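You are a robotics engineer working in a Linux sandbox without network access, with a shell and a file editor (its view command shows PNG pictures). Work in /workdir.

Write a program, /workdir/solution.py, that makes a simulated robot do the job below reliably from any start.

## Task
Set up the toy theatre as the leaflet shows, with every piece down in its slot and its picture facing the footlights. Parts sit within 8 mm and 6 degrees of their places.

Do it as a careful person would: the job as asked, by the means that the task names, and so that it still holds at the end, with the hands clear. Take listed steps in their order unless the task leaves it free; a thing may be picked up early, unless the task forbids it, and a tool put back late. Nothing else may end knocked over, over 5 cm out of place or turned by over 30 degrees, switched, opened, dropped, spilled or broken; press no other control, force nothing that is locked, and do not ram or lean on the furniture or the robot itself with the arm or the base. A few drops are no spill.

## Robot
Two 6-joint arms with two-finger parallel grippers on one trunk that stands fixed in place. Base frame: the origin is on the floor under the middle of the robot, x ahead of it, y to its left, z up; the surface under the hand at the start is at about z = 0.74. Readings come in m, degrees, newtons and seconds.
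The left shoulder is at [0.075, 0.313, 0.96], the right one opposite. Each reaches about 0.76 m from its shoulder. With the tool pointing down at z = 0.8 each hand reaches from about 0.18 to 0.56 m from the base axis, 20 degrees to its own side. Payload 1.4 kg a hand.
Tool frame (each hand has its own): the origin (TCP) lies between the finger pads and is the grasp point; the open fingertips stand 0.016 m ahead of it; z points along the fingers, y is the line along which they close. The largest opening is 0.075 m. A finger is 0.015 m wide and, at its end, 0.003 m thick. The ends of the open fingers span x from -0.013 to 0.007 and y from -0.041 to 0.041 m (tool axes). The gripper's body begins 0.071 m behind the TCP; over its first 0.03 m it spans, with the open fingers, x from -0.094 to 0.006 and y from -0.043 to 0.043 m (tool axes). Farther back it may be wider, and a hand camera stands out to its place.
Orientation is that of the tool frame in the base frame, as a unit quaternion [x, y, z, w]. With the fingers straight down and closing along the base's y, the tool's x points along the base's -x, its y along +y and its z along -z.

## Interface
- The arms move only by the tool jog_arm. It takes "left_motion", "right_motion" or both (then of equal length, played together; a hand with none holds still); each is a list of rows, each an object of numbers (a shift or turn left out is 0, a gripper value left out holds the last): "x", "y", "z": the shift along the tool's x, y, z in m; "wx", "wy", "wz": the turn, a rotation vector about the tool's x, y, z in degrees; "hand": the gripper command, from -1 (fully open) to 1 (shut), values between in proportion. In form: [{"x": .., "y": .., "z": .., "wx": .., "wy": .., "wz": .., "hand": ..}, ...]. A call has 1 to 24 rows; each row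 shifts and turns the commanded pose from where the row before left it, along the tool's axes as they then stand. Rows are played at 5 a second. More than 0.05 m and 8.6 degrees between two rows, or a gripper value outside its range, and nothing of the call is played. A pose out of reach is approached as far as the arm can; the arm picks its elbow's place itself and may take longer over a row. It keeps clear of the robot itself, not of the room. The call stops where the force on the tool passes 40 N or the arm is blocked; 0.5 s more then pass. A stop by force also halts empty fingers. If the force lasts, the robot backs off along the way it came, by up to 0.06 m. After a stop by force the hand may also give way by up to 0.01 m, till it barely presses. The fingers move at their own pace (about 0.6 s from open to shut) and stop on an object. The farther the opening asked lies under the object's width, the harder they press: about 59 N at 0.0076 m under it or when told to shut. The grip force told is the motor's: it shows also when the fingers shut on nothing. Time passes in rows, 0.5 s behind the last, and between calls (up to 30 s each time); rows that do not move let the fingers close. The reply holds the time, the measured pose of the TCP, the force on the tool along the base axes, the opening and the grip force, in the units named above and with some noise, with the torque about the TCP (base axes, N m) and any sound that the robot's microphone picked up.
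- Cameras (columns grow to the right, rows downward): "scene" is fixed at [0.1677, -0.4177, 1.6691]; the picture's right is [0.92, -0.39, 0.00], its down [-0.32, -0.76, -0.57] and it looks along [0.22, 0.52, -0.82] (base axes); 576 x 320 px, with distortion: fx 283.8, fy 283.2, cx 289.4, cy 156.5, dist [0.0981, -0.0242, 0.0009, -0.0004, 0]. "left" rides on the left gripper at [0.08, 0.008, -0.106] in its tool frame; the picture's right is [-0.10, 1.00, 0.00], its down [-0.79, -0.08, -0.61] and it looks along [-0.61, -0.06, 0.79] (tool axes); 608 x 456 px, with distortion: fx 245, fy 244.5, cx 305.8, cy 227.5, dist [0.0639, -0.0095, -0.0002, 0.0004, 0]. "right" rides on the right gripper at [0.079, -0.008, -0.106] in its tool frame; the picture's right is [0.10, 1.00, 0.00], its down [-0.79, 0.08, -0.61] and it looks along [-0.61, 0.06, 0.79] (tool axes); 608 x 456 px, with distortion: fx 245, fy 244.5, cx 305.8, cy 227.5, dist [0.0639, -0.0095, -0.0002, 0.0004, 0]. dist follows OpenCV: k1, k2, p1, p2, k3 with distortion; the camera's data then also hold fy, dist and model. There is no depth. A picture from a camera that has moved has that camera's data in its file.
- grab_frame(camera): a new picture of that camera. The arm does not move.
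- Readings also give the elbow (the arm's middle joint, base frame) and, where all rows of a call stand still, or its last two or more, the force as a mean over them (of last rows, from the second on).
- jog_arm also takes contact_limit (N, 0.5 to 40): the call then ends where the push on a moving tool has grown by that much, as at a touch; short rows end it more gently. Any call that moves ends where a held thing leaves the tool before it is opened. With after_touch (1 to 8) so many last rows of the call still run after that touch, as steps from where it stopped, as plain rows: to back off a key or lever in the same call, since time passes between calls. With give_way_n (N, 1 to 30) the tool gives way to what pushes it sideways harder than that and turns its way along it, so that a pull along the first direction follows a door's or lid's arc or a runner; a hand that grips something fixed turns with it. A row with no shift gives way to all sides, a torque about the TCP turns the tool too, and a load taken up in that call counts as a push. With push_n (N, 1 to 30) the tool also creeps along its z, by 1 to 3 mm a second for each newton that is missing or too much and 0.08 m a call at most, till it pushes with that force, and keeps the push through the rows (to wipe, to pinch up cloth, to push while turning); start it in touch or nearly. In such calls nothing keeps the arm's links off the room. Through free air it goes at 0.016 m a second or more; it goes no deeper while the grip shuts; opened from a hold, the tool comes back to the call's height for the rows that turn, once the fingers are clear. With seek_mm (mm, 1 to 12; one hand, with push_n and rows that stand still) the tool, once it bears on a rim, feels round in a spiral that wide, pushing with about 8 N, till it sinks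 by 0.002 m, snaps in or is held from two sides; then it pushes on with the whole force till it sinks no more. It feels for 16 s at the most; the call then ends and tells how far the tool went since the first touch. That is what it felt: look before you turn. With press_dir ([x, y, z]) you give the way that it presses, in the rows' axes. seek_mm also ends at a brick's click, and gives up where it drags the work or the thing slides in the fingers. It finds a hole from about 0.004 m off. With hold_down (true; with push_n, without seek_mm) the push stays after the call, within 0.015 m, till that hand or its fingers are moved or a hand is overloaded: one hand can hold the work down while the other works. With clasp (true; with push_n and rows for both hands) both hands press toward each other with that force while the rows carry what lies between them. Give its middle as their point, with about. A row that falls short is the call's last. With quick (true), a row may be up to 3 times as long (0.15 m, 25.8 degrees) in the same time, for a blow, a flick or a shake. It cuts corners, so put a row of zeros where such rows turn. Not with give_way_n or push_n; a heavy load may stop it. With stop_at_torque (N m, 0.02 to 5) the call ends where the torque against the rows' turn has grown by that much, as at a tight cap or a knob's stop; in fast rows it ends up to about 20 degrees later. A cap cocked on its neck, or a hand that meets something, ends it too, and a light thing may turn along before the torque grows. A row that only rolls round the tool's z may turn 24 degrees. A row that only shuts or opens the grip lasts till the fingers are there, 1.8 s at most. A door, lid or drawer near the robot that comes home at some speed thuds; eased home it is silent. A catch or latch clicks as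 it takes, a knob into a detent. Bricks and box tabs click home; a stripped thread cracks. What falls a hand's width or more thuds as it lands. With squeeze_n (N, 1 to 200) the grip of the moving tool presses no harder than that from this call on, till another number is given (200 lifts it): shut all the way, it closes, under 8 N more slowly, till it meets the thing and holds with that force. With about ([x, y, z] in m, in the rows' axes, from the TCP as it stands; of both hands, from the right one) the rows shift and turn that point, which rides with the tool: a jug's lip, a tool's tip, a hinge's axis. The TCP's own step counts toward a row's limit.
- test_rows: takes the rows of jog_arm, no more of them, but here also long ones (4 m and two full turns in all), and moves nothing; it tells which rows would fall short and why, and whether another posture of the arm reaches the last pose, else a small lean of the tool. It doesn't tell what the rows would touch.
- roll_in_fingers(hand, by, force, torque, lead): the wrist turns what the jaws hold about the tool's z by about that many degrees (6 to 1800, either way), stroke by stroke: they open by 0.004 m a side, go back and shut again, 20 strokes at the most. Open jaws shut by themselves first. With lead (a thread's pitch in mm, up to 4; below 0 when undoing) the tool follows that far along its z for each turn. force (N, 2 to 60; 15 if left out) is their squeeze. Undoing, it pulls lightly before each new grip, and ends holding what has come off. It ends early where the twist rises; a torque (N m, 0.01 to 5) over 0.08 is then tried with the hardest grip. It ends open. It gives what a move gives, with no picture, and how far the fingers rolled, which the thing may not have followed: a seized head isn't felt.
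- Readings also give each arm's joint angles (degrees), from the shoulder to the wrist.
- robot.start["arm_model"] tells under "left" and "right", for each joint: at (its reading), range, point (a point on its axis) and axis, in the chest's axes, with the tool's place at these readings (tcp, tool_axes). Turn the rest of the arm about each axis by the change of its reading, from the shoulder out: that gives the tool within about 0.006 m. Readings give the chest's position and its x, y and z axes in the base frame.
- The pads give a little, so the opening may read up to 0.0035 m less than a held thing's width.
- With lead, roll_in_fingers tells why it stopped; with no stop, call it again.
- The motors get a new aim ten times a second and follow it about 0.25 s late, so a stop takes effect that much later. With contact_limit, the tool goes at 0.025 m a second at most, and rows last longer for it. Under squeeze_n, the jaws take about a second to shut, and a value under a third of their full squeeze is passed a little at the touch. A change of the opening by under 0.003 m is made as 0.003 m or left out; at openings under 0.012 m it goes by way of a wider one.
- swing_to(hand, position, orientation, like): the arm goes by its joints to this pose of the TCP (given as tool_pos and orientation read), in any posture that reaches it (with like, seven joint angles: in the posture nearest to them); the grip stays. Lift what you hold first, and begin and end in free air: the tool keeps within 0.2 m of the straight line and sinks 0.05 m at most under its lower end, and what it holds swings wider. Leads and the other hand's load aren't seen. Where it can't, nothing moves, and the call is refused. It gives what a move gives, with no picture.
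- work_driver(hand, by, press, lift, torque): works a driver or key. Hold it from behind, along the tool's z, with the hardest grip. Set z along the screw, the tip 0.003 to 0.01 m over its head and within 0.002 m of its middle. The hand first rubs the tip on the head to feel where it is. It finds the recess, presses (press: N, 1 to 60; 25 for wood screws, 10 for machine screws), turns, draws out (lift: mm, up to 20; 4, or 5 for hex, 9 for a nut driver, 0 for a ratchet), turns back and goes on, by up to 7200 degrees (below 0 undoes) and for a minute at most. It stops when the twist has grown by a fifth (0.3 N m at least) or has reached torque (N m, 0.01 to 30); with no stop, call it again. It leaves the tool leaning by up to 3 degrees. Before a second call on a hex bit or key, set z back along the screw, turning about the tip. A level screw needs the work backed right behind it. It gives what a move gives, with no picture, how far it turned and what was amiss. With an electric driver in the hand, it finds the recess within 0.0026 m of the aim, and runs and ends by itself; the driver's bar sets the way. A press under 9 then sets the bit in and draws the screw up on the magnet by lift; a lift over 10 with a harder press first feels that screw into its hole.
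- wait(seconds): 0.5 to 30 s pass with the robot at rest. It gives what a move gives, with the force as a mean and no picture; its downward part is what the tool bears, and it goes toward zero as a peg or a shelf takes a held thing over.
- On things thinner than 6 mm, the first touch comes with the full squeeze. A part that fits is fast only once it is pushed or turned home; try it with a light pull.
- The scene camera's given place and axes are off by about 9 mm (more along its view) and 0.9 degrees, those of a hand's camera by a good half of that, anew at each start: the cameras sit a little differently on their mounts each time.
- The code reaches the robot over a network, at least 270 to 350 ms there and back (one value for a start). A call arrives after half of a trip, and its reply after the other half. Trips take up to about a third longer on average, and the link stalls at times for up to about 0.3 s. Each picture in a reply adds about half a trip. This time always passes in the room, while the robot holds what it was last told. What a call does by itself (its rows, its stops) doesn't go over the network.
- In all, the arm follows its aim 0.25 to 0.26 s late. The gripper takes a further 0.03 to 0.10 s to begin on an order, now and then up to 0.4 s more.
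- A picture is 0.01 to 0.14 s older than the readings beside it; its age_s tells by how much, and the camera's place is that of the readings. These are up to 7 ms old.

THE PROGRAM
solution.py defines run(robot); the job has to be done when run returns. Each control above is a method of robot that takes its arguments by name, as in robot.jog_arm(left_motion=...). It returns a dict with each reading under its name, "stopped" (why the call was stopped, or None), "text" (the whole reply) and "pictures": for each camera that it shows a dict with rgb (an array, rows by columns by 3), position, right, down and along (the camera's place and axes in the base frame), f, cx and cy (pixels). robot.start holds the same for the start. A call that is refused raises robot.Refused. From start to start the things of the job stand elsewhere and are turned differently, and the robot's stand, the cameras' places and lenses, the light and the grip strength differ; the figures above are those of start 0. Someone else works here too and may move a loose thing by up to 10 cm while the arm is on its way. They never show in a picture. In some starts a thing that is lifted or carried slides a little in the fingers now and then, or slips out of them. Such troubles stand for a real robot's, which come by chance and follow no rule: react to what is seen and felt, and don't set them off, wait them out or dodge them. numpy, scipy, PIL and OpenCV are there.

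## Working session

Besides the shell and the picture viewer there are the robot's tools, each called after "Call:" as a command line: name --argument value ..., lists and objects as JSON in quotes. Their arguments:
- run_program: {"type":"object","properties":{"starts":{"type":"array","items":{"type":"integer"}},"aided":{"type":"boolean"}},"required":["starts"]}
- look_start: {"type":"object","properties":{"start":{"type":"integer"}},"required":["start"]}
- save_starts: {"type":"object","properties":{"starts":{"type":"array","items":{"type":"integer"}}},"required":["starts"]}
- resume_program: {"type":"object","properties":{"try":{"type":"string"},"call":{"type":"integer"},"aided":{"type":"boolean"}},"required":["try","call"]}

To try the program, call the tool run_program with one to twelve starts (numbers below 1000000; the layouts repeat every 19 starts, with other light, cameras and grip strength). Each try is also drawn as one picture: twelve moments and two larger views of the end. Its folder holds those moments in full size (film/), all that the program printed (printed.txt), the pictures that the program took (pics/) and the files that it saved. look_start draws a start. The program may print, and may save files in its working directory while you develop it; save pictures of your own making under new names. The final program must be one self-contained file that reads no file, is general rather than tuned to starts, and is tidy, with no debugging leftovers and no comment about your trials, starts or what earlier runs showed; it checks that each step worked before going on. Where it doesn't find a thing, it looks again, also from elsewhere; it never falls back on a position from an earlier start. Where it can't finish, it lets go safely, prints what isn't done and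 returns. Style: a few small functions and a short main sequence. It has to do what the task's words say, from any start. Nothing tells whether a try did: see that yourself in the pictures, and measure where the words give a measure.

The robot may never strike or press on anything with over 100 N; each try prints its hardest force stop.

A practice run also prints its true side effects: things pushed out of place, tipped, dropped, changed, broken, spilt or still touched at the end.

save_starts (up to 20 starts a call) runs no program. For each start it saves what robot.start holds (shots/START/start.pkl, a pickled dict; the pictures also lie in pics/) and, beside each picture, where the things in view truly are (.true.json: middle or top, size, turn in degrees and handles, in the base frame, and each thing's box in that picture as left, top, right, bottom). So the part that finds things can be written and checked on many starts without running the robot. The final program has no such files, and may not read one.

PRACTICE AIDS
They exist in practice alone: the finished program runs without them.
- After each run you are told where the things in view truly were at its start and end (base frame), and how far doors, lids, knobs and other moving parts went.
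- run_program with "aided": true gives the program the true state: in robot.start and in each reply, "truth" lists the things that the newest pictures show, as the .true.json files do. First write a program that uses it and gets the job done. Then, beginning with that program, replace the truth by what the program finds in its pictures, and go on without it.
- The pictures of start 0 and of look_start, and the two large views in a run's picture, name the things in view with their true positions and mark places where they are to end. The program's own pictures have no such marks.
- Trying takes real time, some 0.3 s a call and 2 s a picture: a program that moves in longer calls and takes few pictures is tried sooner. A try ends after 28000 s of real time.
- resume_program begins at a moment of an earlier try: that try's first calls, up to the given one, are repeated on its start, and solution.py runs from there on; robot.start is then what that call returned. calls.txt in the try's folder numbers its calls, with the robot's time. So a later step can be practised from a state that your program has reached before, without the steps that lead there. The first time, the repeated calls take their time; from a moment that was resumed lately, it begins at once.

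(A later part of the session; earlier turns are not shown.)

```bash
cd /workdir && cat src/40_vision.py src/50_motion.py
```

```text
# ---------------------------------------------------------------- matching drawings to pictures

TONES = np.array([[0.2, 0.2, 0.2], [1, -1, 0], [0.4, 0.4, -0.8]], np.float32)
PROFILE = np.arange(-3.5, 4)
SHARP_STEP = np.array([-0.5, -0.2, 0.45, 0.7, 0.45, -0.2, -0.5])
DIRECTIONS = 12


def tones(rgb):
    """Lightness, redness and yellowness, whose steps don't depend on exposure or colour cast."""
    return np.log(np.maximum(rgb, 0) + 25) @ TONES.T


def pick(image, spots):
    """Interpolated values at an array of (column, row) spots."""
    spots = spots.astype(np.float32).reshape(len(spots), -1, 2)
    return cv2.remap(image, spots[..., 0], spots[..., 1], cv2.INTER_LINEAR, borderMode=cv2.BORDER_REPLICATE)


class View:
    """An undistorted picture, with the frame of the camera that took it."""

    def __init__(self, picture, frame):
        self.frame, self.maps, self.shares = frame, {}, {}
        self.focal, self.centre = np.array([picture['f'], picture['fy']]), np.array([picture['cx'], picture['cy']])
        lens = np.array([[picture['f'], 0, picture['cx']], [0, picture['fy'], picture['cy']], [0, 0, 1]])
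        self.size = np.array(picture['rgb'].shape[1::-1])
        across, down = cv2.initUndistortRectifyMap(lens, np.array(picture['dist'], float), None, lens, tuple(self.size), cv2.CV_32FC1)
        self.rgb = cv2.remap(np.float32(picture['rgb']), across, down, cv2.INTER_CUBIC)
        self.tones = tones(self.rgb)
        self.clear = np.uint8((across > 4) & (across < self.size[0] - 5) & (down > 4) & (down < self.size[1] - 5))
        self.clear[[0, -1]] = self.clear[:, [0, -1]] = 0

    def project(self, points):
        """Spots of points given in the camera's axes."""
        return points[..., :2] / np.maximum(points[..., 2:], 0.01) * self.focal + self.centre

    def rays(self, spots):
        flat = (spots.reshape(-1, 2) - self.centre) / self.focal
        return np.c_[flat, np.ones(len(flat))] @ self.frame.pose()[:3, :3].T

    def cells(self, spots):
        cells = np.clip(spots + 0.5, 0, self.size - 1).astype(np.int32)
        return cells[..., 1] * self.size[0] + cells[..., 0]

    def shows(self, spots):
        return self.clear.ravel()[self.cells(spots)] > 0

    def cover(self, centres, radii):
        """Leaves out the parts of the picture that lie behind these balls."""
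        local = carried(inverse(self.frame.pose()), centres)
        for spot, point, radius in zip(self.project(local), local, radii):
            if point[2] > radius:
                reach = self.focal[0] * radius * norm(point) / point[2] ** 2
                cv2.circle(self.clear, tuple(int(x) for x in spot), int(reach + 3), 0, -1)

    def cover_fingers(self, gap):
        """Leaves out the camera's own fingers and gripper."""
        back = inverse(self.frame.local)
        roots = np.array([(-0.09, gap / 2, -0.072), (0.007, gap / 2 + 0.026, -0.06), (0.007, gap / 2 + 0.026, -0.072)])
        body = np.array([(x, y, z) for x in (-0.09, 0.007) for y in (-0.066, 0.066) for z in (-0.06, -0.1)])
        one, other = finger_outlines(gap)
        for part in (np.vstack([one, roots]), np.vstack([other, roots * [1, -1, 1]]), body):
            hull = cv2.convexHull(np.int32(self.project(carried(back, part))))
            cv2.fillPoly(self.clear, [hull], 0)
            cv2.polylines(self.clear, [hull], True, 0, 9)

    def accept(self, fit):
        """Learns from a fit, and notes how well each thing in it matched. The first thing stands for them all."""
        self.frame.scene.accept(fit.error, fit.covariance)
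        for i, thing in enumerate(fit.edges.things):
            weights = fit.edges.weights * (fit.edges.owner == i)
            if weights.sum() > 8:
                self.shares[thing] = np.average(fit.good, weights=weights)
        self.shares[fit.edges.things[0]] = fit.share

    def steps_near(self, reach):
        """For each direction and tone, and for steps in any tone, the strongest step of that kind within some pixels."""
        if reach not in self.maps:
            soft = cv2.GaussianBlur(self.tones, (0, 0), 0.8)
            across, down = (cv2.Sobel(soft, cv2.CV_32F, *order, scale=1 / 8) * self.clear[..., None] for order in ((1, 0), (0, 1)))
            size = across ** 2 + down ** 2 + 1e-9
            disc = cv2.getStructuringElement(cv2.MORPH_ELLIPSE, (2 * reach + 1,) * 2)
            maps = []
            for angle in np.arange(DIRECTIONS) * 2 * np.pi / DIRECTIONS:
                step = across * np.float32(np.cos(angle)) + down * np.float32(np.sin(angle))
                step *= step ** 2 / size > 0.8
                kinds = np.uint8(np.clip(np.dstack([step, cv2.transform(np.abs(step), np.ones((1, 3)))]) * 1000, 0, 255))
                maps.append(np.moveaxis(cv2.dilate(kinds, disc), -1, 0).reshape(4, -1))
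            self.maps[reach] = np.array(maps).ravel()
        return self.maps[reach]


class Edges:
    """Points on the edges of some things that a view should show, with the steps in tone expected across them.

    Between bare wood and metal the light decides the step. Such edges are `plain`: any sharp step will do for them.
    """

    def __init__(self, view, things, spacing=3.0):
        self.view, self.things, self.scene = view, things, view.frame.scene
        lines = [thing.shape.edges((inverse(thing.pose()) @ view.frame.pose())[:3, 3]) for thing in things]
        self.owner = np.concatenate([np.full(len(points), i) for i, (points, _) in enumerate(lines)])
        self.own_points, ways = (np.vstack(x) for x in zip(*lines))
        points = self.points()
        self.spots = view.project(points)
        course = view.project(self.points(ways * 0.001)) - self.spots
        self.normals = unit(course[:, ::-1] * [1, -1])
        seen = (points[:, 2] > 0.03) & view.shows(self.spots)
        self.keep(seen & (np.diff(np.floor(np.cumsum(norm(course) * seen) / spacing), prepend=0) > 0))
        if len(self.owner):
            self.expect()

    def __len__(self):
        return len(self.owner)

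    def keep(self, chosen):
        for name in ('owner', 'own_points', 'spots', 'normals', 'steps', 'plain', 'weights'):
            if hasattr(self, name):
                setattr(self, name, getattr(self, name)[chosen])

    def points(self, shift=0):
        """The points in the camera's axes, as things stand now."""
        back = inverse(self.view.frame.pose())
        poses = np.array([back @ thing.pose() for thing in self.things])[self.owner]
        return np.einsum('nij,nj->ni', poses[:, :3, :3], self.own_points + shift) + poses[:, :3, 3]

    def inks(self):
        """The inks across each edge, and whether the edge itself is in plain sight."""
        rays = self.view.rays(self.spots[:, None] + PROFILE[:, None] * self.normals[:, None])
        depth, ink = (x.reshape(len(self), -1) for x in self.scene.cast(self.view.frame.pose()[:3, 3], rays))
        own = self.points()[:, 2]
        return ink, (depth[:, 3:5].max(1) > own * 0.985) & (depth[:, 3:5].min(1) > own * 0.95)

    def expect(self):
        ink, in_sight = self.inks()
        blur = np.exp(-0.5 * (PROFILE[:, None] - PROFILE) ** 2)
        colours = np.einsum('ab,nbc->nac', blur / blur.sum(1, keepdims=True), PALETTE[ink])
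        self.steps = np.diff(tones(colours), axis=1) * np.exp(-np.arange(-3, 4) ** 2 / 10)[:, None]
        self.plain = np.isin(ink, UNPAINTED).all(1) | (ink == INK['unknown']).any(1)
        self.weights = np.where(self.plain, 0.5, np.clip(norm(self.steps[:, 3]) / 0.12, 0, 1) ** 2)
        self.keep(in_sight & (ink[:, 3] != ink[:, 4]) & (self.weights > 0.06))

    def drift(self):
        """How each point moves in the camera's axes, and its spot in the picture, with the scene's errors."""
        camera, points = self.view.frame.pose(), self.points()
        against = self.view.frame.twists()
        twists = np.array([adjoint(inverse(camera)) @ (thing.twists() - against) for thing in self.things])[self.owner]
        moves = twists[:, :3] + np.cross(twists[:, 3:], points[:, :, None], axis=1)
        slopes = moves[:, :2] - (points[:, :2] / points[:, 2:])[..., None] * moves[:, 2:]
        return moves, slopes * (self.view.focal / points[:, 2:])[..., None]

    def match(self, reach):
        """For each point: how far along its normal the expected step lies in the picture, and whether it was found."""
        spots = self.view.project(self.points())
        offsets = np.arange(-reach - 4.5, reach + 5)
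        line = spots[:, None] + offsets[:, None] * self.normals[:, None]
        aside = self.normals[:, None, ::-1] * [1, -1]
        steps = np.diff(sum(pick(self.view.tones, line + k * aside) for k in (-1, 0, 1)) / 3, axis=1)
        windows = np.lib.stride_tricks.sliding_window_view(steps, 7, axis=1)
        size = (self.steps ** 2).sum((1, 2))[:, None] + 1e-12
        gain = np.einsum('nsct,ntc->ns', windows, self.steps) / size
        likeness = gain / np.sqrt((windows ** 2 @ np.exp(-np.arange(-3, 4) ** 2 / 5)).sum(2) / size + 0.08)
        sharp = norm(windows[self.plain] @ SHARP_STEP)
        gain[self.plain], likeness[self.plain] = sharp, sharp / (sharp + 0.012)
        before, at, after = gain[:, :-2], gain[:, 1:-1], gain[:, 2:]
        shifts = np.arange(-reach, reach + 1)
        merit = np.where((at >= before) & (at >= after) & (at < 4), likeness[:, 1:-1], 0)
        best = np.arange(len(self)), np.argmax(merit - 0.25 * np.abs(shifts) / reach, 1)
        fine = 0.5 * (after - before)[best] / np.maximum((2 * at - before - after)[best], 1e-6)
        return shifts[best[1]] + np.clip(fine, -1, 1), merit[best] > 0.68


class FingerEdges(Edges):
    """The outline of a camera's own open fingers."""

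    def inks(self):
        return np.tile(np.where(PROFILE > 0, INK['pine'], INK['finger']), (len(self), 1)), np.ones(len(self), bool)


def hunt(edges, tries=1500, count=1):
    """Corrections, among those that the uncertainty allows, under which the edges fall near steps of their kind."""
    scene, view = edges.scene, edges.view
    few = RNG.permutation(len(edges))[:160]
    points, steps = edges.points()[few], np.c_[edges.steps[few, 3] * ~edges.plain[few, None], 0.09 * edges.plain[few]]
    moves, slopes = (x[few] for x in edges.drift())
    sizes, ways = np.linalg.eigh(scene.covariance)
    root = ways * np.sqrt(np.maximum(sizes, 0))
    _, pixels, modes = np.linalg.svd(slopes.reshape(-1, len(root)) @ root / np.sqrt(len(few)), full_matrices=False)
    modes, pixels = root @ modes[pixels > 0.7].T, pixels[pixels > 0.7]
    if not len(pixels) or pixels[0] < 1.2:
        return [0 * scene.error]
    moves = np.float32(moves @ modes).reshape(-1, len(pixels)).T
    heading = np.arctan2(edges.normals[few, 1], edges.normals[few, 0])[:, None] + np.pi * (steps < 0)
    layers = (np.round(heading * DIRECTIONS / (2 * np.pi)).astype(np.int32) % DIRECTIONS * 4 + np.arange(4)) * view.clear.size
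    enough = np.float32(np.minimum(450 * np.abs(steps), 150) + 1)
    weights = np.float32(steps ** 2 / (steps ** 2).sum(1, keepdims=True) / enough)
    guesses = RNG.standard_normal((tries, len(pixels)))
    for reach in [r for r in (7, 7, 4, 4, 2, 2) if r < 1.7 * pixels[0] or r == 2]:
        cells = view.cells(view.project(np.float32(points) + (np.float32(guesses) @ moves).reshape(len(guesses), -1, 3)))
        found = (np.minimum(view.steps_near(reach)[cells[..., None] + layers], enough) * weights).sum(2)
        scores = ((found - 0.35) * view.clear.ravel()[cells]) @ edges.weights[few] / edges.weights[few].sum() - 0.003 * (guesses ** 2).sum(1)
        ranked = guesses[np.argsort(-scores)]
        best = ranked[:40]
        guesses = np.vstack([best, np.repeat(best, 20, 0) + RNG.standard_normal((800, len(pixels))) * np.minimum(0.6, 0.6 * reach / pixels)])
    chosen = []
    for guess in ranked[:200]:
        if len(chosen) < count and all(norm((guess - other) * pixels) > 8 for other in chosen):
            chosen.append(guess)
    return [modes @ guess for guess in chosen]


def refine(view, things, start, kind=Edges):
    """Fits things to a view from a trial correction on. Tells how many of their edge points then match; absorbs nothing."""
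    scene = view.frame.scene
    scene.error, fit = start, None
    for reaches in ((5, 3), (3, 2, 2)):
        edges = kind(view, things)
        if len(edges) < 12:
            fit = None
            break
        for reach in reaches:
            shifts, found = edges.match(reach)
            slopes = np.einsum('na,nas->ns', edges.normals, edges.drift()[1])
            noise = 1 + edges.plain + (0.7 * MM * view.focal[0] / edges.points()[:, 2]) ** 2
            error = scene.error
            for _ in range(3):
                left = shifts - slopes @ (error - scene.error)
                error, covariance = scene.solve(slopes, shifts, found / noise / (1 + (left / (0.45 * reach)) ** 2) ** 2)
            scene.error = error
        fit = SimpleNamespace(error=error, covariance=covariance, edges=edges, good=found & (np.abs(left) < 0.7 + 0.3 * np.sqrt(noise)))
        fit.share, fit.merit = np.average(fit.good, weights=edges.weights), (fit.good - 0.35) @ edges.weights
    scene.error = 0 * start
    return fit


def best_fit(view, things, tries=1500, count=1, kind=Edges):
    edges = kind(view, things)
    if len(edges) < 12:
        return None
    fits = [refine(view, things, start, kind) for start in hunt(edges, tries, count)]
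    return max((fit for fit in fits if fit), key=lambda fit: fit.merit, default=None)


# ---------------------------------------------------------------- moving an arm

class Trouble(Exception):
    """A step didn't go as planned."""


class Servo:
    """Each joint rests short of its command by a bias and a friction band; both are learnt from move to move."""

    def __init__(self):
        self.values = np.c_[np.zeros(6), [0.3, 0.8, 0.4, 0.3, 0.4, 0.5]] * DEG
        self.covariance = np.tile(np.diag([0.4, 0.12]) ** 2, (6, 1, 1)) * DEG ** 2

    def lead(self, ways):
        return self.values[:, 0] + self.values[:, 1] * ways

    def doubt(self, deviation):
        self.covariance[:, 0, 0] += deviation ** 2

    def learn(self, ways, short):
        slopes = np.c_[np.ones(6), ways]
        gain = np.einsum('jab,jb->ja', self.covariance, slopes)
        total = (gain * slopes).sum(1) + (0.15 * DEG + 0.5 * (1 - np.abs(ways)) * self.values[:, 1]) ** 2
        self.values = self.values + gain * ((short - self.lead(ways)) / total)[:, None]
        self.covariance = self.covariance - gain[:, :, None] * gain[:, None] / total[:, None, None]


class Arm:
    def __init__(self, robot, scene, side):
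        self.robot, self.scene, self.side = robot, scene, side
        self.link = Linkage(scene, side, read_posture(side, robot.start))
        self.camera = Frame(scene, self.link, camera_mount(side), spread(np.array([3, 3, 8]), 0.3))
        self.servo, self.aim = Servo(), self.link.q
        self.reading, self.load, self.calibrated = robot.start, None, False

    @property
    def q(self):
        return self.link.q

    @property
    def gap(self):
        return self.reading[self.side + '_finger_gap']

    def pose(self, q=None):
        """True tool poses at read postures."""
        return self.link.foot.pose() @ tool_pose(self.side, (self.q if q is None else q) + self.link.offsets())

    def reach(self, poses):
        """Read postures for true tool poses."""
        return joint_angles(self.side, inverse(self.link.foot.pose()) @ poses) - self.link.offsets()

    def room(self, q):
        return np.minimum(joint_room(q), joint_room(q + self.link.offsets()))

    def balls(self, q=None, gap=None):
        centres, radii = arm_balls(self.side, (self.q if q is None else q) + self.link.offsets(), self.gap if gap is None else gap)
        return carried(self.link.foot.pose(), centres), radii

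    def jog(self, rows, may_stop=False, **options):
        try:
            self.reading = self.robot.jog_arm(**{self.side + '_motion': rows}, **options)
        except self.robot.Refused as refusal:
            raise Trouble(f'a move was refused: {refusal}')
        self.link.went_to(read_posture(self.side, self.reading))
        if self.reading['stopped'] or 'out of reach' in self.reading['text']:
            self.lose_aim()
            if not may_stop:
                raise Trouble(f'the {self.side} arm was stopped: {self.reading["stopped"] or "out of reach"}')

    def lose_aim(self):
        self.aim = self.q
        self.servo.doubt(0.5 * DEG)

    def follow(self, postures, free=True, **options):
        """Goes through the postures, one a row. Joints are led by what their friction holds back."""
        postures = np.vstack([self.q, postures])
        ways, aims = np.zeros(6), [self.aim]
        for before, after in zip(postures, postures[1:]):
            ways = np.clip(ways + (after - before) / (0.1 * DEG), -1, 1)
            aims.append(np.clip(after + self.servo.lead(ways), JOINT_LOW + 0.3 * DEG, JOINT_HIGH - 0.3 * DEG))
        rows = [row for a, b in zip(aims, aims[1:]) for row in self.rows(a, b)]
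        for first in range(0, len(rows), 24):
            self.jog(rows[first:first + 24], **options)
        self.aim = aims[-1]
        if free:
            self.servo.doubt(0.02 * DEG + 0.006 * np.abs(postures[-1] - postures[0]).max())
            self.servo.learn(ways, self.aim - self.q)

    def rows(self, a, b):
        step = twist_between(tool_pose(self.side, a), tool_pose(self.side, b))
        if norm(step[:3]) > 0.049 or norm(step[3:]) > 8.4 * DEG:
            return self.rows(a, (a + b) / 2) + self.rows((a + b) / 2, b)
        return [dict(zip(('x', 'y', 'z', 'wx', 'wy', 'wz'), map(float, [*step[:3], *step[3:] / DEG])))]

    def line(self, goals, step=0.008, **options):
        """Takes the tool in straight lines through true poses."""
        poses = [self.pose()]
        for goal in np.reshape(goals, (-1, 4, 4)):
            start, way = poses[-1], twist_between(poses[-1], goal)
            count = int(max(norm(way[:3]), 0.15 * norm(way[3:])) / step) + 1
            poses += [start @ rigid(way[:3] * t, way[3:] * t) for t in np.arange(1, count + 1) / count]
        postures = self.reach(np.array(poses[1:]))
        if joint_room(postures).min() < min(-1 * DEG, joint_room(self.q)):
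            raise Trouble(f'a short move is beyond the {self.side} arm')
        self.follow(postures, **options)

    def set_gap(self, gap, **options):
        self.jog([{'hand': float(1 - 2 * gap / OPEN)}], **options)
```

```bash
cd /workdir && cat src/60_paths.py src/70_looking.py src/80_grips.py
```

```text
# ---------------------------------------------------------------- free ways

MARGIN = 0.025
BOUNDS = np.array([[-0.2, -0.64, TABLE_Z], [0.85, 0.8, 2]])


def shifted(poses, shift):
    out = np.array(poses)
    out[..., :3, 3] += shift
    return out


class NoWay(Trouble):
    """No free way was found."""


def gap_between(balls, other_balls):
    return (cdist(balls[0].reshape(-1, 3), other_balls[0]) - balls[1][:, None] - other_balls[1]).min()


class Space:
    """How far an arm, with what it holds, stays from everything else."""

    def __init__(self, arm, other=None, gap=None, without=None, also=None):
        """`also` is a second posture of the other arm to keep clear of. A thing that is left out isn't carried either."""
        self.arm, self.gap, self.extra, self.others = arm, arm.gap if gap is None else gap, None, None
        if arm.load and arm.load is not without:
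            points, radii = arm.load.shape.balls()
            self.extra = carried(arm.load.local, points), radii
        self.solids = [(thing.shape, thing.pose()) for thing in arm.scene.things.values() if thing not in (without, arm.load)] + [STAND, POLE]
        if other:
            centres, radii = Space(other).balls(np.array([other.q] if also is None else [other.q, also]))
            self.others = centres.reshape(-1, 3), np.tile(radii, len(centres))

    def balls(self, q):
        centres, radii = self.arm.balls(q, self.gap)
        if self.extra is None:
            return centres, radii
        poses = self.arm.pose(q)
        held = self.extra[0] @ np.swapaxes(poses[:, :3, :3], 1, 2) + poses[:, None, :3, 3]
        return np.concatenate([centres, held], 1), np.r_[radii, self.extra[1]]

    def gaps(self, q, cap=MARGIN * 1.6):
        """For each posture and ball, its distance from the nearest obstacle, up to a cap."""
        centres, radii = self.balls(np.atleast_2d(q))
        points, sizes = centres.reshape(-1, 3), np.tile(radii, len(centres))
        gaps = np.minimum(np.minimum(points - BOUNDS[0], BOUNDS[1] - points).min(1) - sizes, cap)
        for shape, pose in self.solids:
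            local = (points - pose[:3, 3]) @ pose[:3, :3]
            near = np.flatnonzero(np.maximum(shape.low - local, local - shape.high).max(1) < sizes + cap)
            gaps[near] = np.minimum(gaps[near], shape.distance(local[near]) - sizes[near])
        if self.others is not None:
            near = np.flatnonzero(np.maximum(self.others[0].min(0) - points, points - self.others[0].max(0)).max(1) < sizes + cap + 0.05)
            gaps[near] = np.minimum(gaps[near], (cdist(points[near], self.others[0]) - self.others[1]).min(1) - sizes[near])
        gaps = gaps.reshape(len(centres), -1)
        hand = len(hand_balls(0))
        tips = np.r_[np.arange(0, hand, 5), hand - 1, np.arange(hand + LINK_BALLS, len(radii), 2)]
        links = hand + np.arange(3, LINK_BALLS)
        own = norm(centres[:, tips, None] - centres[:, None, links]) - radii[links] - radii[tips, None]
        gaps[:, tips] = np.minimum(gaps[:, tips], own.min(2) + 0.01)
        return gaps

    def clearance(self, q):
        q = np.atleast_2d(q)
        return np.concatenate([self.gaps(q[i:i + 400]).min(1) for i in range(0, len(q), 400)] or [[]])


LEVERS = np.array([0.5, 0.5, 0.45, 0.35, 0.25, 0.2])


def between(a, b, step=0.012):
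    count = int(norm((b - a) * LEVERS) / step) + 1
    return a + (b - a) * (np.arange(1, count + 1) / count)[:, None]


def way_out(space, q):
    """Small steps from a tight place into the open, always away from what is nearest."""
    arm, path = space.arm, [q]
    gaps = space.gaps(q)[0]
    for _ in range(45):
        if gaps.min() >= MARGIN:
            break
        shifts = 0.008 * unit(np.vstack([UP, -arm.pose(path[-1])[:3, 2], RNG.standard_normal((50, 3)) + 0.5 * UP]))
        tries = np.vstack([arm.reach(shifted(np.tile(arm.pose(path[-1]), (len(shifts), 1, 1)), shifts)),
                           path[-1] + 0.01 * unit(RNG.standard_normal((30, 6))) / LEVERS])
        tries = tries[(arm.room(tries) > min(2 * DEG, arm.room(path[-1]))) & (norm((tries - path[-1]) * LEVERS) < 0.05)]
        if not len(tries):
            break
        options = space.gaps(tries)
        crowding = (np.maximum(1.4 * MARGIN - np.vstack([options, gaps]), 0) ** 3).sum(1)
        crowding[:-1][options.min(1) < gaps.min() - 0.5 * MM] = np.inf
        best = np.argmin(crowding)
        if best == len(tries):
            break
        path.append(tries[best])
        gaps = options[best]
    return path, gaps.min()


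def connect(space, start, goal, margin, rounds=250):
    """Grows two random trees of postures until they meet."""
    def grow(tree, target):
        nearest = int(np.argmin(norm((np.array([q for q, _ in tree]) - target) * LEVERS)))
        steps = between(tree[nearest][0], target, 0.02)
        count = int(np.argmin(np.r_[(space.clearance(steps) >= margin) & (joint_room(steps) >= room), False]))
        for q in steps[:count][::-5][::-1]:
            tree.append((q, nearest))
            nearest = len(tree) - 1
        return count == len(steps), nearest

    def trace(tree, index):
        return [] if index is None else trace(tree, tree[index][1]) + [tree[index][0]]

    trees, target = ([(start, None)], [(goal, None)]), start
    room = min(0, joint_room(start), joint_room(goal))
    for turn in range(rounds):
        one, other = trees[turn % 2], trees[1 - turn % 2]
        mine = grow(one, target)[1]
        met, theirs = grow(other, one[mine][0])
        if met:
            path = trace(one, mine) + trace(other, theirs)[::-1]
            return path[::-1] if turn % 2 else path
        middle = start + (goal - start) * RNG.uniform() + np.array([0, -15, -10, 0, 0, 0]) * DEG
        target = np.clip(middle + RNG.standard_normal(6) * RNG.uniform(8, 45) * DEG, JOINT_LOW + 5 * DEG, JOINT_HIGH - 5 * DEG)
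    return None


def find_path(space, start, goal):
    """Closely spaced postures from start to goal that keep as far from things as the two ends allow."""
    (leave, left), (arrive, arrived) = way_out(space, start), way_out(space, goal)
    for margin in (min(0.9 * MARGIN, left, arrived) - MM, min(0.5 * MARGIN, left, arrived) - 2 * MM):
        middle = connect(space, leave[-1], arrive[-1], max(margin, 3 * MM))
        if middle:
            break
    else:
        raise NoWay(f'no free way for the {space.arm.side} arm')
    ends = [(q, clear - MM) for q, clear in zip((start, goal), space.clearance([start, goal]))]
    corners = leave + middle + arrive[::-1]
    path, at = [], 0
    while at < len(corners) - 1:
        for ahead in np.unique(np.geomspace(1, len(corners) - 1 - at, 12).round().astype(int))[::-1] + at:
            steps = between(corners[at], corners[ahead], 0.008)
            need = np.min([clear + 0.15 * norm((steps - q) * LEVERS) for q, clear in ends] + [np.full(len(steps), margin)], 0)
            if ahead == at + 1 or ((space.clearance(steps) >= need) & (joint_room(steps) >= min(0, joint_room(start)))).all():
                break
        path, at = path + list(steps), ahead


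def travel(arm, other, goal):
    """Takes an arm to a posture by a free way, the more slowly the nearer it passes things."""
    space = Space(arm, other)
    path = find_path(space, arm.q, goal)
    pace = np.clip(1.2 * space.clearance(path), 0.012, 0.045)
    pace = np.min([np.roll(pace, k) for k in range(-3, 4)], 0)
    pace[-3:] = np.minimum(pace[-3:], 0.02)
    time = np.r_[0, np.cumsum(norm(np.diff(np.vstack([arm.q, path]), axis=0) * LEVERS) / pace)]
    rows = np.linspace(0, time[-1], int(time[-1]) + 2)[1:]
    arm.follow(np.array([np.interp(rows, time, np.r_[arm.q[j], path[:, j]]) for j in range(6)]).T)



# ---------------------------------------------------------------- looking

IN_SLOT = spread([0.5, 0.3, 0.3], [0.8, 0.3, 0.4])
LEVEL = spread(0.3, 0.05)
LIKELY = {'stage': (0.43, 0.05, np.arange(0, 360, 20)), 'left holder': (0.42, 0.39, np.arange(-130, -49, 20)),
          'right holder': (0.42, -0.3, np.arange(-130, -49, 20)), 'leaflet': (0.66, 0.03, [-105, -90, -75])}
BULB_HEIGHT = TABLE_Z + LAMP.PEG + LAMP.BULB


def calibrate_mount(arm, view):
    """Finds where a hand's camera sits from where it sees the open fingers."""
    outlines = finger_outlines(arm.gap)
    lines = along_lines(np.vstack([x[:-1] for x in outlines]), np.vstack([x[1:] for x in outlines]), 0.7 * MM)
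    fingers = SimpleNamespace(shape=SimpleNamespace(edges=lambda eye: lines), pose=arm.link.pose, twists=arm.link.twists)
    fit = best_fit(view, [fingers], count=3, kind=FingerEdges)
    if fit and fit.share > 0.5:
        arm.scene.accept(fit.error, fit.covariance)
    return bool(fit and fit.share > 0.5)


def put_loose(scene, name, pose):
    """Puts a thing at a pose of its own. A holder that is new comes with its pieces."""
    new = name not in scene.things
    thing = scene.place(name, SHAPES[name], None, pose, LEVEL)
    for piece_name, piece in CUTOUTS.items():
        if new and piece.stock[0] == name:
            scene.place(piece_name, piece.shape, thing, standing(*piece.stock[1:]), IN_SLOT)
    return thing


def search(view, name, poses, shift_mm, turn_deg, least, tries=5000):
    """Searches a view for a loose thing around each of some poses. Keeps the result only if it is convincing."""
    scene = view.frame.scene
    before, best = scene.state(), None
    for pose in poses:
        thing = put_loose(scene, name, pose)
        thing.may_have_slid(shift_mm, turn_deg)
        fit = best_fit(view, scene.with_riders(thing), tries, count=2)
        if fit and (best is None or fit.merit > best[0].merit):
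            best = fit, pose
    found = best is not None and best[0].share > 0.68 and best[0].merit > least
    if found:
        put_loose(scene, name, best[1])
        view.accept(best[0])
    else:
        scene.restore(before)
    return found


def search_board(view, name):
    """Searches for a board around where it was last seen, or where such boards stand."""
    board = view.frame.scene.things.get(name)
    if board:
        (x, y, _), right = board.pose()[:3, 3], board.pose()[:3, 0]
        turns = np.arctan2(right[1], right[0]) / DEG + np.arange(-30, 31, 15)
    else:
        x, y, turns = LIKELY[name]
    return search(view, name, [board_pose(name, x, y, turn * DEG) for turn in turns], 65, 7, 22 if name == 'leaflet' else 36)


def on_level(eye, rays, z):
    return eye + rays * ((z - eye[2]) / np.minimum(rays[:, 2], -1e-6))[:, None]


def bulbs(view):
    """Small pale blobs that no known thing explains, the plainest first: their contrast and their place at a bulb's height."""
    scene, eye, found = view.frame.scene, view.frame.pose()[:3, 3], []
    pale = view.tones @ np.float32([0.25, -1, -0.35])
    ring = np.exp(np.arange(12) * np.pi / 6 * 1j).view(float).reshape(-1, 2)
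    for radius in (2.2, 3.2, 4.7, 7, 10):
        core = cv2.GaussianBlur(pale, (0, 0), 0.4 * radius)
        blob = core - cv2.GaussianBlur(pale, (0, 0), 1.5 * radius)
        spots = np.argwhere((blob > 0.06) & (blob == cv2.dilate(blob, np.ones((5, 5)))) & (view.clear > 0))[:, ::-1].astype(float)
        if len(spots):
            around = spots[:, None] + 2.1 * radius * ring
            contrast = pick(core, spots)[:, 0] - np.percentile(pick(core, around), 75, axis=1)
            places = on_level(eye, view.rays(spots), BULB_HEIGHT)
            size = view.focal[0] * LAMP.BULB_RADIUS / carried(inverse(view.frame.pose()), places)[:, 2].clip(0.01) / radius
            inks = scene.cast(eye, view.rays(np.concatenate([spots[:, None], around], 1)))[1].reshape(len(spots), -1)
            bare = (inks[:, 0] == INK['table']) & (np.mean(inks == INK['table'], 1) > 0.6) & view.shows(around).all(1)
            good = bare & (contrast > 0.13) & (size > 0.7) & (size < 1.55) & (np.abs(places[:, 1]) < 0.66)
            found += zip(contrast[good], places[good])
    return sorted(found, key=lambda pair: -pair[0])


def search_lamp(view, name, bulb):
    """Fits a footlight, standing or lying, to a bulb that a view shows."""
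    eye = view.frame.pose()[:3, 3]
    lying = on_level(eye, (bulb - eye)[None], TABLE_Z + LAMP.RADIUS)[0]
    poses = [rigid(bulb, (np.pi / 2, 0, 0))] + [rigid(lying, (0, 0, turn * DEG)) for turn in range(0, 360, 20)]
    return search(view, name, [pose @ rigid((0, -LAMP.BULB, 0)) for pose in poses], 1.5, 8, 6, 300)


def viewpoint(space, points, facings, distance):
    """A free posture from which a hand's camera sees the points well, from one of the ways they face; and the share it sees."""
    def worth(cameras):
        offsets = points - cameras[:, None, :3, 3]
        local = offsets @ cameras[:, :3, :3]
        flat = local[..., :2] / np.maximum(local[..., 2:], 0.001)
        inside = np.clip(8 * np.minimum(0.95 - np.abs(flat[..., 0]), 0.33 - np.abs(flat[..., 1] + 0.5)), 0, 1)
        square = (np.clip(-unit(offsets) @ unit(facings).T, 0, 0.75) / 0.75 * norm(facings)).max(-1)
        return inside * square * np.minimum(distance / norm(offsets), 1), offsets

    arm, facings, count = space.arm, np.atleast_2d(facings), 30000
    back = unit(facings[RNG.integers(len(facings), size=count)] + 0.7 * RNG.standard_normal((count, 3)) + 0.4 * UP)
    aims = points.mean(0) + (points[RNG.integers(len(points), size=count)] - points.mean(0)) * RNG.uniform(size=(count, 1))
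    right = unit(np.cross(back, RNG.standard_normal((count, 3))))
    cameras = np.tile(np.eye(4), (count, 1, 1))
    cameras[:, :3] = np.stack([right, np.cross(right, back), -back, aims + back * distance * RNG.uniform(0.9, 2, (count, 1))], -1)
    postures = np.vstack([arm.q, arm.reach(cameras @ rigid(turn=(-27 * DEG, 0, 0)) @ inverse(arm.camera.local))])
    postures = postures[arm.room(postures) > 6 * DEG][:2500]
    worths, offsets = worth(arm.pose(postures) @ arm.camera.local)
    effort = 1 - 0.12 * norm((postures - arm.q) * LEVERS)
    ranked = np.argsort(-worths.mean(1) * effort)[:900]
    free = (space.clearance(postures[ranked]) > 1.2 * MARGIN) & (space.balls(postures[ranked])[0][..., 2].min(1) > TABLE_Z + 0.07)
    best = 0, arm.q, np.zeros(len(points))
    for i in ranked[free][:50]:
        eye, rays = points[0] - offsets[i, 0], offsets[i]
        seen = worths[i] * (arm.scene.cast(eye, rays)[0] > 0.93) * ~behind_balls(eye, rays, *space.others)
        best = max(best, (seen.mean() * effort[i], postures[i], seen), key=lambda option: option[0])
    return best[1:]


def behind_balls(eye, rays, centres, radii):
    along = np.clip(rays @ (centres - eye).T / (rays * rays).sum(1)[:, None], 0, 1)
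    return (norm(eye + along[..., None] * rays[:, None] - centres) < radii + 0.003).any(1)


class Workshop:
    """The robot, and all that is known of its surroundings."""

    def __init__(self, robot):
        self.robot, self.scene = robot, Scene()
        self.things, self.lost, self.bulbs = self.scene.things, set(BOARDS), []
        self.arms = {side: Arm(robot, self.scene, side) for side in SIDES}
        self.mast = Frame(self.scene, None, np.eye(4), np.zeros(6))
        self.overhead = Frame(self.scene, self.mast, np.eye(4), spread([5, 5, 10], 0.6))

    def other(self, arm):
        return next(other for other in self.arms.values() if other is not arm)

    def holding(self, thing):
        return next((arm for arm in self.arms.values() if arm.load is thing), None)

    def view(self, camera, picture=None):
        picture = picture or self.robot.grab_frame(camera=camera)['pictures'][camera]
        arm = self.arms.get(camera)
        if arm:
            arm.link.went_to(joint_angles(camera, camera_pose(picture) @ inverse(camera_mount(camera))))
            view = View(picture, arm.camera)
            arm.calibrated = arm.calibrated or (arm.load is None and calibrate_mount(arm, view))
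            view.cover_fingers(arm.gap)
        else:
            self.mast.local = camera_pose(picture)
            view = View(picture, self.overhead)
        for other in self.arms.values():
            if other is not arm:
                view.cover(*other.balls())
        return view

    def look(self, camera, picture=None):
        """Takes a picture and learns from it. The view that is returned tells how well each thing matched."""
        view = self.view(camera, picture)
        free = [thing for thing in self.things.values() if thing.parent is None]
        weights = [Edges(view, self.scene.with_riders(thing)).weights.sum() for thing in free]
        for weight, thing in sorted(zip(weights, free), key=lambda pair: (pair[1].name == 'leaflet', -pair[0])):
            if thing.name == 'leaflet':
                thing.doubt(spread(2, 0.4))
            if weight > 10 and thing.name not in self.lost and not self.match(view, thing) and thing.name in BOARDS:
                if weight > 70 and view.shares.get(thing, 1) < 0.45:
                    self.lost.add(thing.name)
        self.lost -= {name for name in BOARDS if name in self.lost and search_board(view, name)}
        if camera in self.arms and self.other(self.arms[camera]).load:
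            self.match_load(view, self.other(self.arms[camera]))
        if any(name not in self.things for name in LAMPS):
            self.bulbs += bulbs(view)
        return view

    def match(self, view, thing, count=1):
        fit = best_fit(view, self.scene.with_riders(thing), count=count)
        if fit and fit.share > 0.6:
            view.accept(fit)
        elif fit:
            view.shares[thing] = fit.share
        return bool(fit and fit.share > 0.6)

    def match_load(self, view, arm):
        """Measures how a thing sits in a hand. It may have slid and turned between the fingers."""
        if Edges(view, [arm.load]).weights.sum() > (8 if arm.load.shape is LAMP else 25):
            for shift_mm, turn_deg in ((1, 1.2), (4, 6), (8, 18)):
                before = self.scene.state()
                arm.load.doubt(spread([shift_mm, 0.1, shift_mm], [0.15, turn_deg, 0.15]), arm.pose())
                if self.match(view, arm.load, count=3):
                    return
                self.scene.restore(before)

    def go(self, arm, q):
        """Takes an arm to a posture. The other one, if it is in the way, makes room first."""
        other = self.other(arm)
        if not other.load and gap_between(Space(arm).balls(q[None]), other.balls()) < 1.2 * MARGIN:
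            self.rest(other, q)
        try:
            travel(arm, other, q)
        except NoWay:
            if other.load:
                raise
            self.rest(other, q)
            travel(arm, other, q)

    def rest(self, arm, others_goal=None):
        """Parks an arm high up on its own side."""
        other = self.other(arm)
        space = Space(arm, other, also=others_goal)
        options = np.array([[SIDES[arm.side] * swing, lift, 100, 70, 0, 0] for lift in (-12, -25) for swing in (25, 45, 5, -20)]) * DEG
        travel(arm, other, options[np.argmax(np.minimum(space.clearance(options), 1.5 * MARGIN))])

    def watch(self, arm, points, facings=UP, distance=0.2, others_goal=None):
        """Takes a hand to where its camera sees some points, and looks."""
        q, _ = viewpoint(Space(arm, self.other(arm), also=others_goal), points, facings, distance)
        if np.abs(q - arm.q).max() > DEG:
            travel(arm, self.other(arm), q)
        return self.look(arm.side)

# ---------------------------------------------------------------- choosing grips

AJAR = 0.022
LIFT = (TAB_DEPTH + 12) * MM


def face_grips(piece):
    """Tool poses, in a cutout's axes, that pinch it by its faces; and what speaks against each."""
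    shape = piece.shape
    step = 0.008 if len(piece.tabs) > 1 else 0.004
    spots = np.stack(np.meshgrid(np.arange(-0.128, 0.129, step), np.arange(0.008, 0.19, 0.004), [0.0]), -1).reshape(-1, 3)
    depth = -shape.read(shape.field, spots)
    spots = spots[(depth > -0.002) & (depth < 0.016)]
    pad = np.stack(np.meshgrid([-0.009, -0.003, 0.003], [0.0], [-0.006, 0.001, 0.008, 0.014]), -1).reshape(-1, 3)
    hand = hand_balls(0.005)
    grips, faults = [], []
    for slant in np.arange(-110, 111, 10) * DEG:
        for flip in (1, -1):
            z, y = np.array([np.sin(slant), -np.cos(slant), 0]), np.array([0, 0, flip])
            turn = np.c_[np.cross(y, z), y, z]
            on_it = shape.read(shape.field, spots[:, None] + pad @ turn.T) < -0.001
            balls = spots[:, None] + hand[:, :3] @ turn.T
            body = (shape.distance(balls) - hand[:, 3])[:, hand[:, 2] < -0.06].min(1)
            over_foot = (balls[..., 1] - hand[:, 3]).min(1)
            for i in np.flatnonzero((on_it.mean(1) > 0.65) & on_it[:, 4].astype(bool) & (body > 0.01) & (over_foot > 0.006)):
                grips.append(rigid(spots[i], Rotation.from_matrix(turn).as_rotvec()))
                faults.append(2 * (1 - on_it[i].mean()) + abs(slant) + 12 * abs(spots[i, 0]))
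    return np.array(grips), np.array(faults)


def workable(space, pose, grips, lift=LIFT):
    """For each grip on a thing at this pose: the least clearance there and lifted; below zero where the arm doesn't reach."""
    arm, result = space.arm, np.full(len(grips), -1.0)
    low, high = (arm.reach(shifted(pose @ grips, UP * z)) for z in (0, lift))
    reached = np.flatnonzero(np.minimum(arm.room(low), arm.room(high)) > 3 * DEG)
    result[reached] = np.minimum(space.clearance(low[reached]), space.clearance(high[reached]))
    return result
```

```bash
cd /workdir && cat dev.py exphead.py mock.py t_glob.py build.py
```

```text
import pickle, time as _time, os, traceback
np.set_printoptions(linewidth=200, suppress=True, precision=2)
class Recorder:
    def __init__(self, robot):
        self.robot, self.start, self.Refused, self.log, self.t = robot, robot.start, robot.Refused, [('start', {}, self.strip(robot.start))], 0
    def strip(self, r):
        return dict(r, pictures={c: {k: v for k, v in p.items() if k != 'rgb'} for c, p in r.get('pictures', {}).items()})
    def __getattr__(self, name):
        def call(**kw):
            try: r = getattr(self.robot, name)(**kw)
            except self.robot.Refused as e:
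                self.log.append((name, kw, dict(refused=str(e)))); raise
            self.log.append((name, kw, self.strip(r))); self.t = r.get('time_s', self.t)
            return r
        return call
    def save(self): pickle.dump(self.log, open('log.pkl', 'wb'))
def overlay(view, name):
    im = cv2.resize(np.uint8(np.clip(view.rgb * (0.7 + 0.3 * view.clear[..., None]), 0, 255)), None, fx=1.5, fy=1.5, interpolation=cv2.INTER_CUBIC)
    for f in view.fits.values():
        if f:
            for s, g in zip(view.project(f.edges.points()), f.good):
                cv2.circle(im, (int((s[0] + .5) * 24 - 8), int((s[1] + .5) * 24 - 8)), 10, (0, 255, 0) if g else (255, 0, 255), -1, cv2.LINE_AA, 4)
    cv2.imwrite(name, im[..., ::-1], [cv2.IMWRITE_JPEG_QUALITY, 90])
_look = Workshop.look
def _logged_look(self, camera, *a, **k):
    view = _look(self, camera, *a, **k); n = len(self.robot.log) - 1
    say(f'look {camera}', ' '.join(f'{m[:7]}:{f.share:.2f}/{len(f.good)}' for m, f in view.fits.items() if f))
    overlay(view, f'v{n:03d}_{camera}.jpg')
    return view
Workshop.look = _logged_look
_REC = []
def say(*a):
    r = _REC[0]
    with open('dev.txt', 'a') as f: print(f'[{len(r.log) - 1} {r.t:.0f}s]', *a, file=f)
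def mmdeg(t): return np.round(t / spread(1, 1), 1)
def recorded(body):
    def run(robot):
        rec = Recorder(robot); _REC[:] = [rec]; t = _time.time()
        try: body(rec)
        except Exception: say(traceback.format_exc()); print(traceback.format_exc()[-600:])
        rec.save(); print('calls', len(rec.log), 'real', round(_time.time() - t), 'cpu', round(_time.process_time()))
    return run
def high(side, swing, roll): return np.array([-SIDES[side] * swing, -8, 95, 80, 0, -SIDES[side] * roll]) * DEG
def survey(shop):
    for c in ('left', 'right', 'scene'): shop.look(c, shop.robot.start['pictures'][c])
    for arm in shop.arms.values():
        for sw, ro in ((45, 60), (10, 80), (-15, -30)):
            arm.follow(between(arm.q, high(arm.side, sw, ro), 0.04)); shop.look(arm.side)
        say(arm.side, arm.link.errors[:6] / DEG, mmdeg(twist_between(np.eye(4), arm.link.foot.local)))
def view_at(arm, space, target, facing, dist=0.2, n=30000):
    Q = RNG.uniform(JOINT_LOW + 6 * DEG, JOINT_HIGH - 6 * DEG, (n * 10, 6)); Q[:, 0] = RNG.uniform(-90, 90, len(Q)) * DEG
    C = arm.pose(Q) @ arm.camera.local; d = target - C[:, :3, 3]; l = np.einsum('ni,nij->nj', d, C[:, :3, :3])
    uv = l[:, :2] / np.maximum(l[:, 2:], .01)
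    cost = abs(norm(d) - dist) * 10 + 2 * norm(uv - [0, -.45]) + 2 * norm(unit(d) + facing) + 100 * (l[:, 2] < .05)
    Q = Q[np.argsort(cost)[:1500]]; return Q[np.argmax(space.clearance(Q) > 0.03)]
def take(shop, name, side):
    arm = shop.arms[side]; thing = shop.things[name]; piece = CUTOUTS[name]
    G, fault = face_grips(piece); seat = shop.things['stage'].pose() @ standing(*piece.seat)
    sp = Space(arm, None, AJAR, without=[thing]); c = np.minimum(workable(sp, thing.pose(), G), workable(sp, seat, G))
    i = np.argmin(fault + 100 * (c < 0.003) - 60 * np.minimum(c, 0.02)); g = G[i]; say(name, 'grip', g[:3, 3] / MM, g[:3, 2], c[i], (c > .003).sum())
    arm.set_gap(AJAR); shop.go(arm, arm.reach(thing.pose() @ g @ rigid((0, 0, -0.045)))); shop.look(side)
    arm.line([thing.pose() @ g @ rigid((0, 0, -0.035)), thing.pose() @ g]); say('at grip', mmdeg(twist_between(thing.pose() @ g, arm.pose())))
    shop.look(side); say('seen', mmdeg(twist_between(thing.pose() @ g, arm.pose())))
    arm.set_gap(0); say('shut', arm.gap, mmdeg(twist_between(thing.pose() @ g, arm.pose())))
    shop.look(side); say('seen', mmdeg(twist_between(thing.pose() @ g, arm.pose())))
    thing.hang_on(arm.link); arm.load = thing; thing.doubt(spread(.3, .3))
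    for z in (0.012, 0.012, 0.014):
        goal = shifted(arm.pose(), UP * z); arm.line(goal, 0.004, free=False); say('lift', mmdeg(twist_between(goal, arm.pose())), arm.reading[side + '_force'])
    shop.look(side)
    return arm, thing, piece
"""Kinematic mock with synthetic pictures, for shaking out bugs before real tries."""
import numpy as np, pickle, json, cv2
class Refused(Exception): pass
class Mock:
    Refused=Refused
    def __init__(s,C,start):
        s.C=C; s.start=pickle.load(open(f'/workdir/shots/{start}/start.pkl','rb')); s.r=dict(s.start); s.t=0
        s.T={c:C['tool_pose'](c,C['read_posture'](c,s.start)) for c in ('left','right')}
    def jog_arm(s,**k):
        C=s.C
        for c in s.T:
            for row in k.get(c+'_motion',[]):
                g=lambda n:row.get(n,0); s.t+=.2
                s.T[c]=s.T[c]@C['rigid']((g('x'),g('y'),g('z')),np.radians([g('wx'),g('wy'),g('wz')]))
                if 'hand' in row: s.r[c+'_finger_gap']=max(.005,(1-row['hand'])*.0375)
            q=np.degrees(C['joint_angles'](c,s.T[c])); sg=C['SIDES'][c]
            s.r[c+'_joint angles']=[-sg*q[0],q[1],0,q[2],q[3],90+sg*q[4],-sg*q[5]]; s.r[c+'_tool_pos']=s.T[c][:3,3]
        s.r.update(time_s=s.t,pictures={},text='',stopped=None); return dict(s.r)
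    def grab_frame(s,camera):
        p=dict(s.start['pictures'][camera]); p['rgb']=p['rgb']*0
        if camera!='scene':
            T=s.T[camera]@s.C['camera_mount'](camera); p.update(position=T[:3,3],right=T[:3,0],down=T[:3,1],along=T[:3,2])
        return dict(pictures={camera:p})
if __name__=='__main__':
    import sys,os,shutil
    shutil.rmtree('/workdir/tmp/mock',ignore_errors=True); os.makedirs('/workdir/tmp/mock'); os.chdir('/workdir/tmp/mock')
    C={}; exec(compile(open('/workdir/solution.py').read(),'/workdir/solution.py','exec'),C); C['run'](Mock(C,int(sys.argv[1])))
from t_vis1 import *
import core
log=[]
_bf=core.best_fit
def go(s):
    r=pickle.load(open(f'shots/{s}/start.pkl','rb')); tr=truth(s); line=f'\n{s:2d} '
    lamps={tuple(x['centre']) for c in ('left','right','scene') for x in json.load(open(f'shots/{s}/pics/000_{c}.true.json'))['things'] if 'foot' in x['name']}
    shop=Workshop(SimpleNamespace(start=r)); t=time.time()
    for c in ('scene','left','right'):
        v=shop.look(c,r['pictures'][c]); line+=c[0]+':'+' '.join(f'{k.name[:5]} {x:.2f}' for k,x in v.shares.items() if k.name in BOARDS)+' | '
    for n in BOARDS:
        if n in shop.lost: line+=f'LOST {n} '
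        elif n in tr:
            e=twist_between(tr[n],shop.things[n].pose())/spread(1,1); line+=f'{"BAD" if (norm(e[:2])>25 or abs(e[5])>4) else ""}({e[0]:.0f},{e[1]:.0f},{e[5]:.0f})'
    line+=f' {time.time()-t:.0f}s\n     bulbs '
    for c,p in sorted(shop.bulbs,key=lambda x:-x[0]):
        d=[norm(p[:2]-l[:2]) for l in sorted(lamps)]
        line+=f'{c:.2f}:'+(f'L{np.argmin(d)} ' if min(d)<.035 else f'({p[0]:.2f},{p[1]:.2f}) ')
    return line
if __name__=='__main__':
    from multiprocessing import Pool
    cv2.setNumThreads(1)
    with Pool(2) as P: print(''.join(P.map(go,list(map(int,sys.argv[1:])) or range(19))))
import sys,glob
def source(upto='99'):
    return ''.join(open(f).read() for f in sorted(glob.glob('/workdir/src/*.py')) if f.split('/')[-1][:2]<=upto).rstrip('\n')+'\n'
if __name__=='__main__':
    s=source()
    open('/workdir/core.py','w').write(s)
    for extra in sys.argv[1:]: s+='\n\n'+open(extra).read()
    open('/workdir/solution.py','w').write(s)
    print(len(s.splitlines()),'lines')
```

```bash
cd /workdir && cat t_feas.py t_vis1.py exp3.py; ls runs shots/0 shots/0/pics
```

```text
from t_vis1 import *
class R:
    Refused=Exception
def shop_for(s):
    r=R(); r.start=pickle.load(open(f'shots/{s}/start.pkl','rb')); shop=Workshop(r)
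    for n,T in truth(s).items(): put_board(shop.scene,n,T)
    return shop
if __name__=='__main__':
  GR={n:face_grips(p) for n,p in CUTOUTS.items()}
  print({n:len(g[0]) for n,g in GR.items()})
  for s in map(int,sys.argv[1:]):
    shop=shop_for(s); out=[]
    for n,p in CUTOUTS.items():
        th=shop.things[n]; seat=shop.things['stage'].pose()@standing(*p.seat); G,f=GR[n]; row=''
        for side,arm in shop.arms.items():
            sp=Space(arm,None,AJAR,without=[th]); a=workable(sp,th.pose(),G)>.003; b=workable(sp,seat,G)>.003
            row+=f' {side[0]}{a.sum()}/{b.sum()}/{(a&b).sum()}'
        out.append(n[:5]+row)
        th.put(shop.things['stage'],standing(*p.seat),IN_SLOT)
    print(s,' | '.join(out))
import build; open('core.py','w').write(build.source())
from core import *
import pickle,json,time,sys,viz
from camlib import camT
def truth(s):
    out={}
    for x in json.load(open(f'shots/{s}/pics/000_scene.true.json'))['things']:
        n=x['name']
        if n=='theatre stage': out['stage']=rigid((*x['centre'][:2],.788),(0,0,x['yaw']*DEG))
        elif 'holder' in n: out['left holder' if x['centre'][1]>0 else 'right holder']=rigid((*x['centre'][:2],.772),(0,0,x['yaw']*DEG))
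    return out
def make(s):
    sc=Scene()
    for n,T in truth(s).items():
        sc.place(n,BOARDS[n],None,T,spread(np.array([.5,.5,.1]),np.array([.02,.02,.4])))
    for n,c in CUTOUTS.items():
        if c.stock[0] in sc.things: sc.place(n,c.shape,sc.things[c.stock[0]],standing(*c.stock[1:]),spread(np.array([.5,.2,.3]),np.array([.8,.3,.2])))
    return sc
if __name__=='__main__':
  ims=[]
  for s in map(int,sys.argv[1:]):
    r=pickle.load(open(f'shots/{s}/start.pkl','rb'))
    for c in ('left','right'):
        sc=make(s); p=r['pictures'][c]
        cam=Frame(sc,None,camT(p),spread(12,2.5)); v=View(p,cam)
        v.clear[:]&=1-cv2.dilate(np.uint8((v.rgb.max(2)<75)&(np.arange(456)[:,None]>180)&(np.ptp(v.rgb,axis=2)<22)),np.ones((5,5),np.uint8)); v.clear[340:]=0
        t=time.time(); fits=[]
        groups=sorted([sc.with_riders(sc.things[n]) for n in BOARDS if n in sc.things],key=lambda g:-len(Edges(v,g)))
        for g in groups:
            f=best_fit(v,g); fits.append(f)
            if f: 
                print(s,c,g[0].name,len(f.edges),round(f.share,2),end=' | ')
                if f.share>.5: sc.accept(f.error,f.covariance)
                else: sc.error=f.error
                f.spots=v.project(f.edges.points()); sc.error=0*sc.error
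        print(np.round(twist_between(camT(p),cam.pose())/spread(1,1),1),round(time.time()-t,1))
        ims.append(viz.draw(v,fits,1.5)[:500])
  viz.tile(ims,2,'tmp/m.png')
def body(robot):
    shop = Workshop(robot); survey(shop)
    out = []
    for side, p, dirs in (('left', [0.282, 0.519, 0.749], [(0, 0, 1), (0.5, -0.3, 1)]), ('right', [0.572, -0.375, 0.76], [(-0.5, -1, 0.6), (-0.3, -0.3, 1)])):
        arm = shop.arms[side]
        for d in dirs:
            shop.go(arm, view_at(arm, Space(arm, shop.other(arm)), np.array(p), unit(np.array(d, float)), 0.14))
            v = shop.look(side); out.append(dict(rgb=np.uint8(np.clip(v.rgb, 0, 255)), pose=v.frame.pose(), focal=v.focal, centre=v.centre))
    shop.look('scene')
    pickle.dump(out, open('views.pkl', 'wb'))
    say({n: mmdeg(twist_between(np.eye(4), t.pose())) for n, t in shop.things.items() if n in BOARDS})
run = recorded(body)
runs:
002_start6
003_start9
004_start13
005_start13
006_start13
006_start32
007_start13
008_start13
009_start13
010_start13
011_start11

shots/0:
pics
start.pkl

shots/0/pics:
000_left.json
000_left.png
000_left.true.json
000_right.json
000_right.png
000_right.true.json
000_scene.json
000_scene.png
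000_scene.true.json
```

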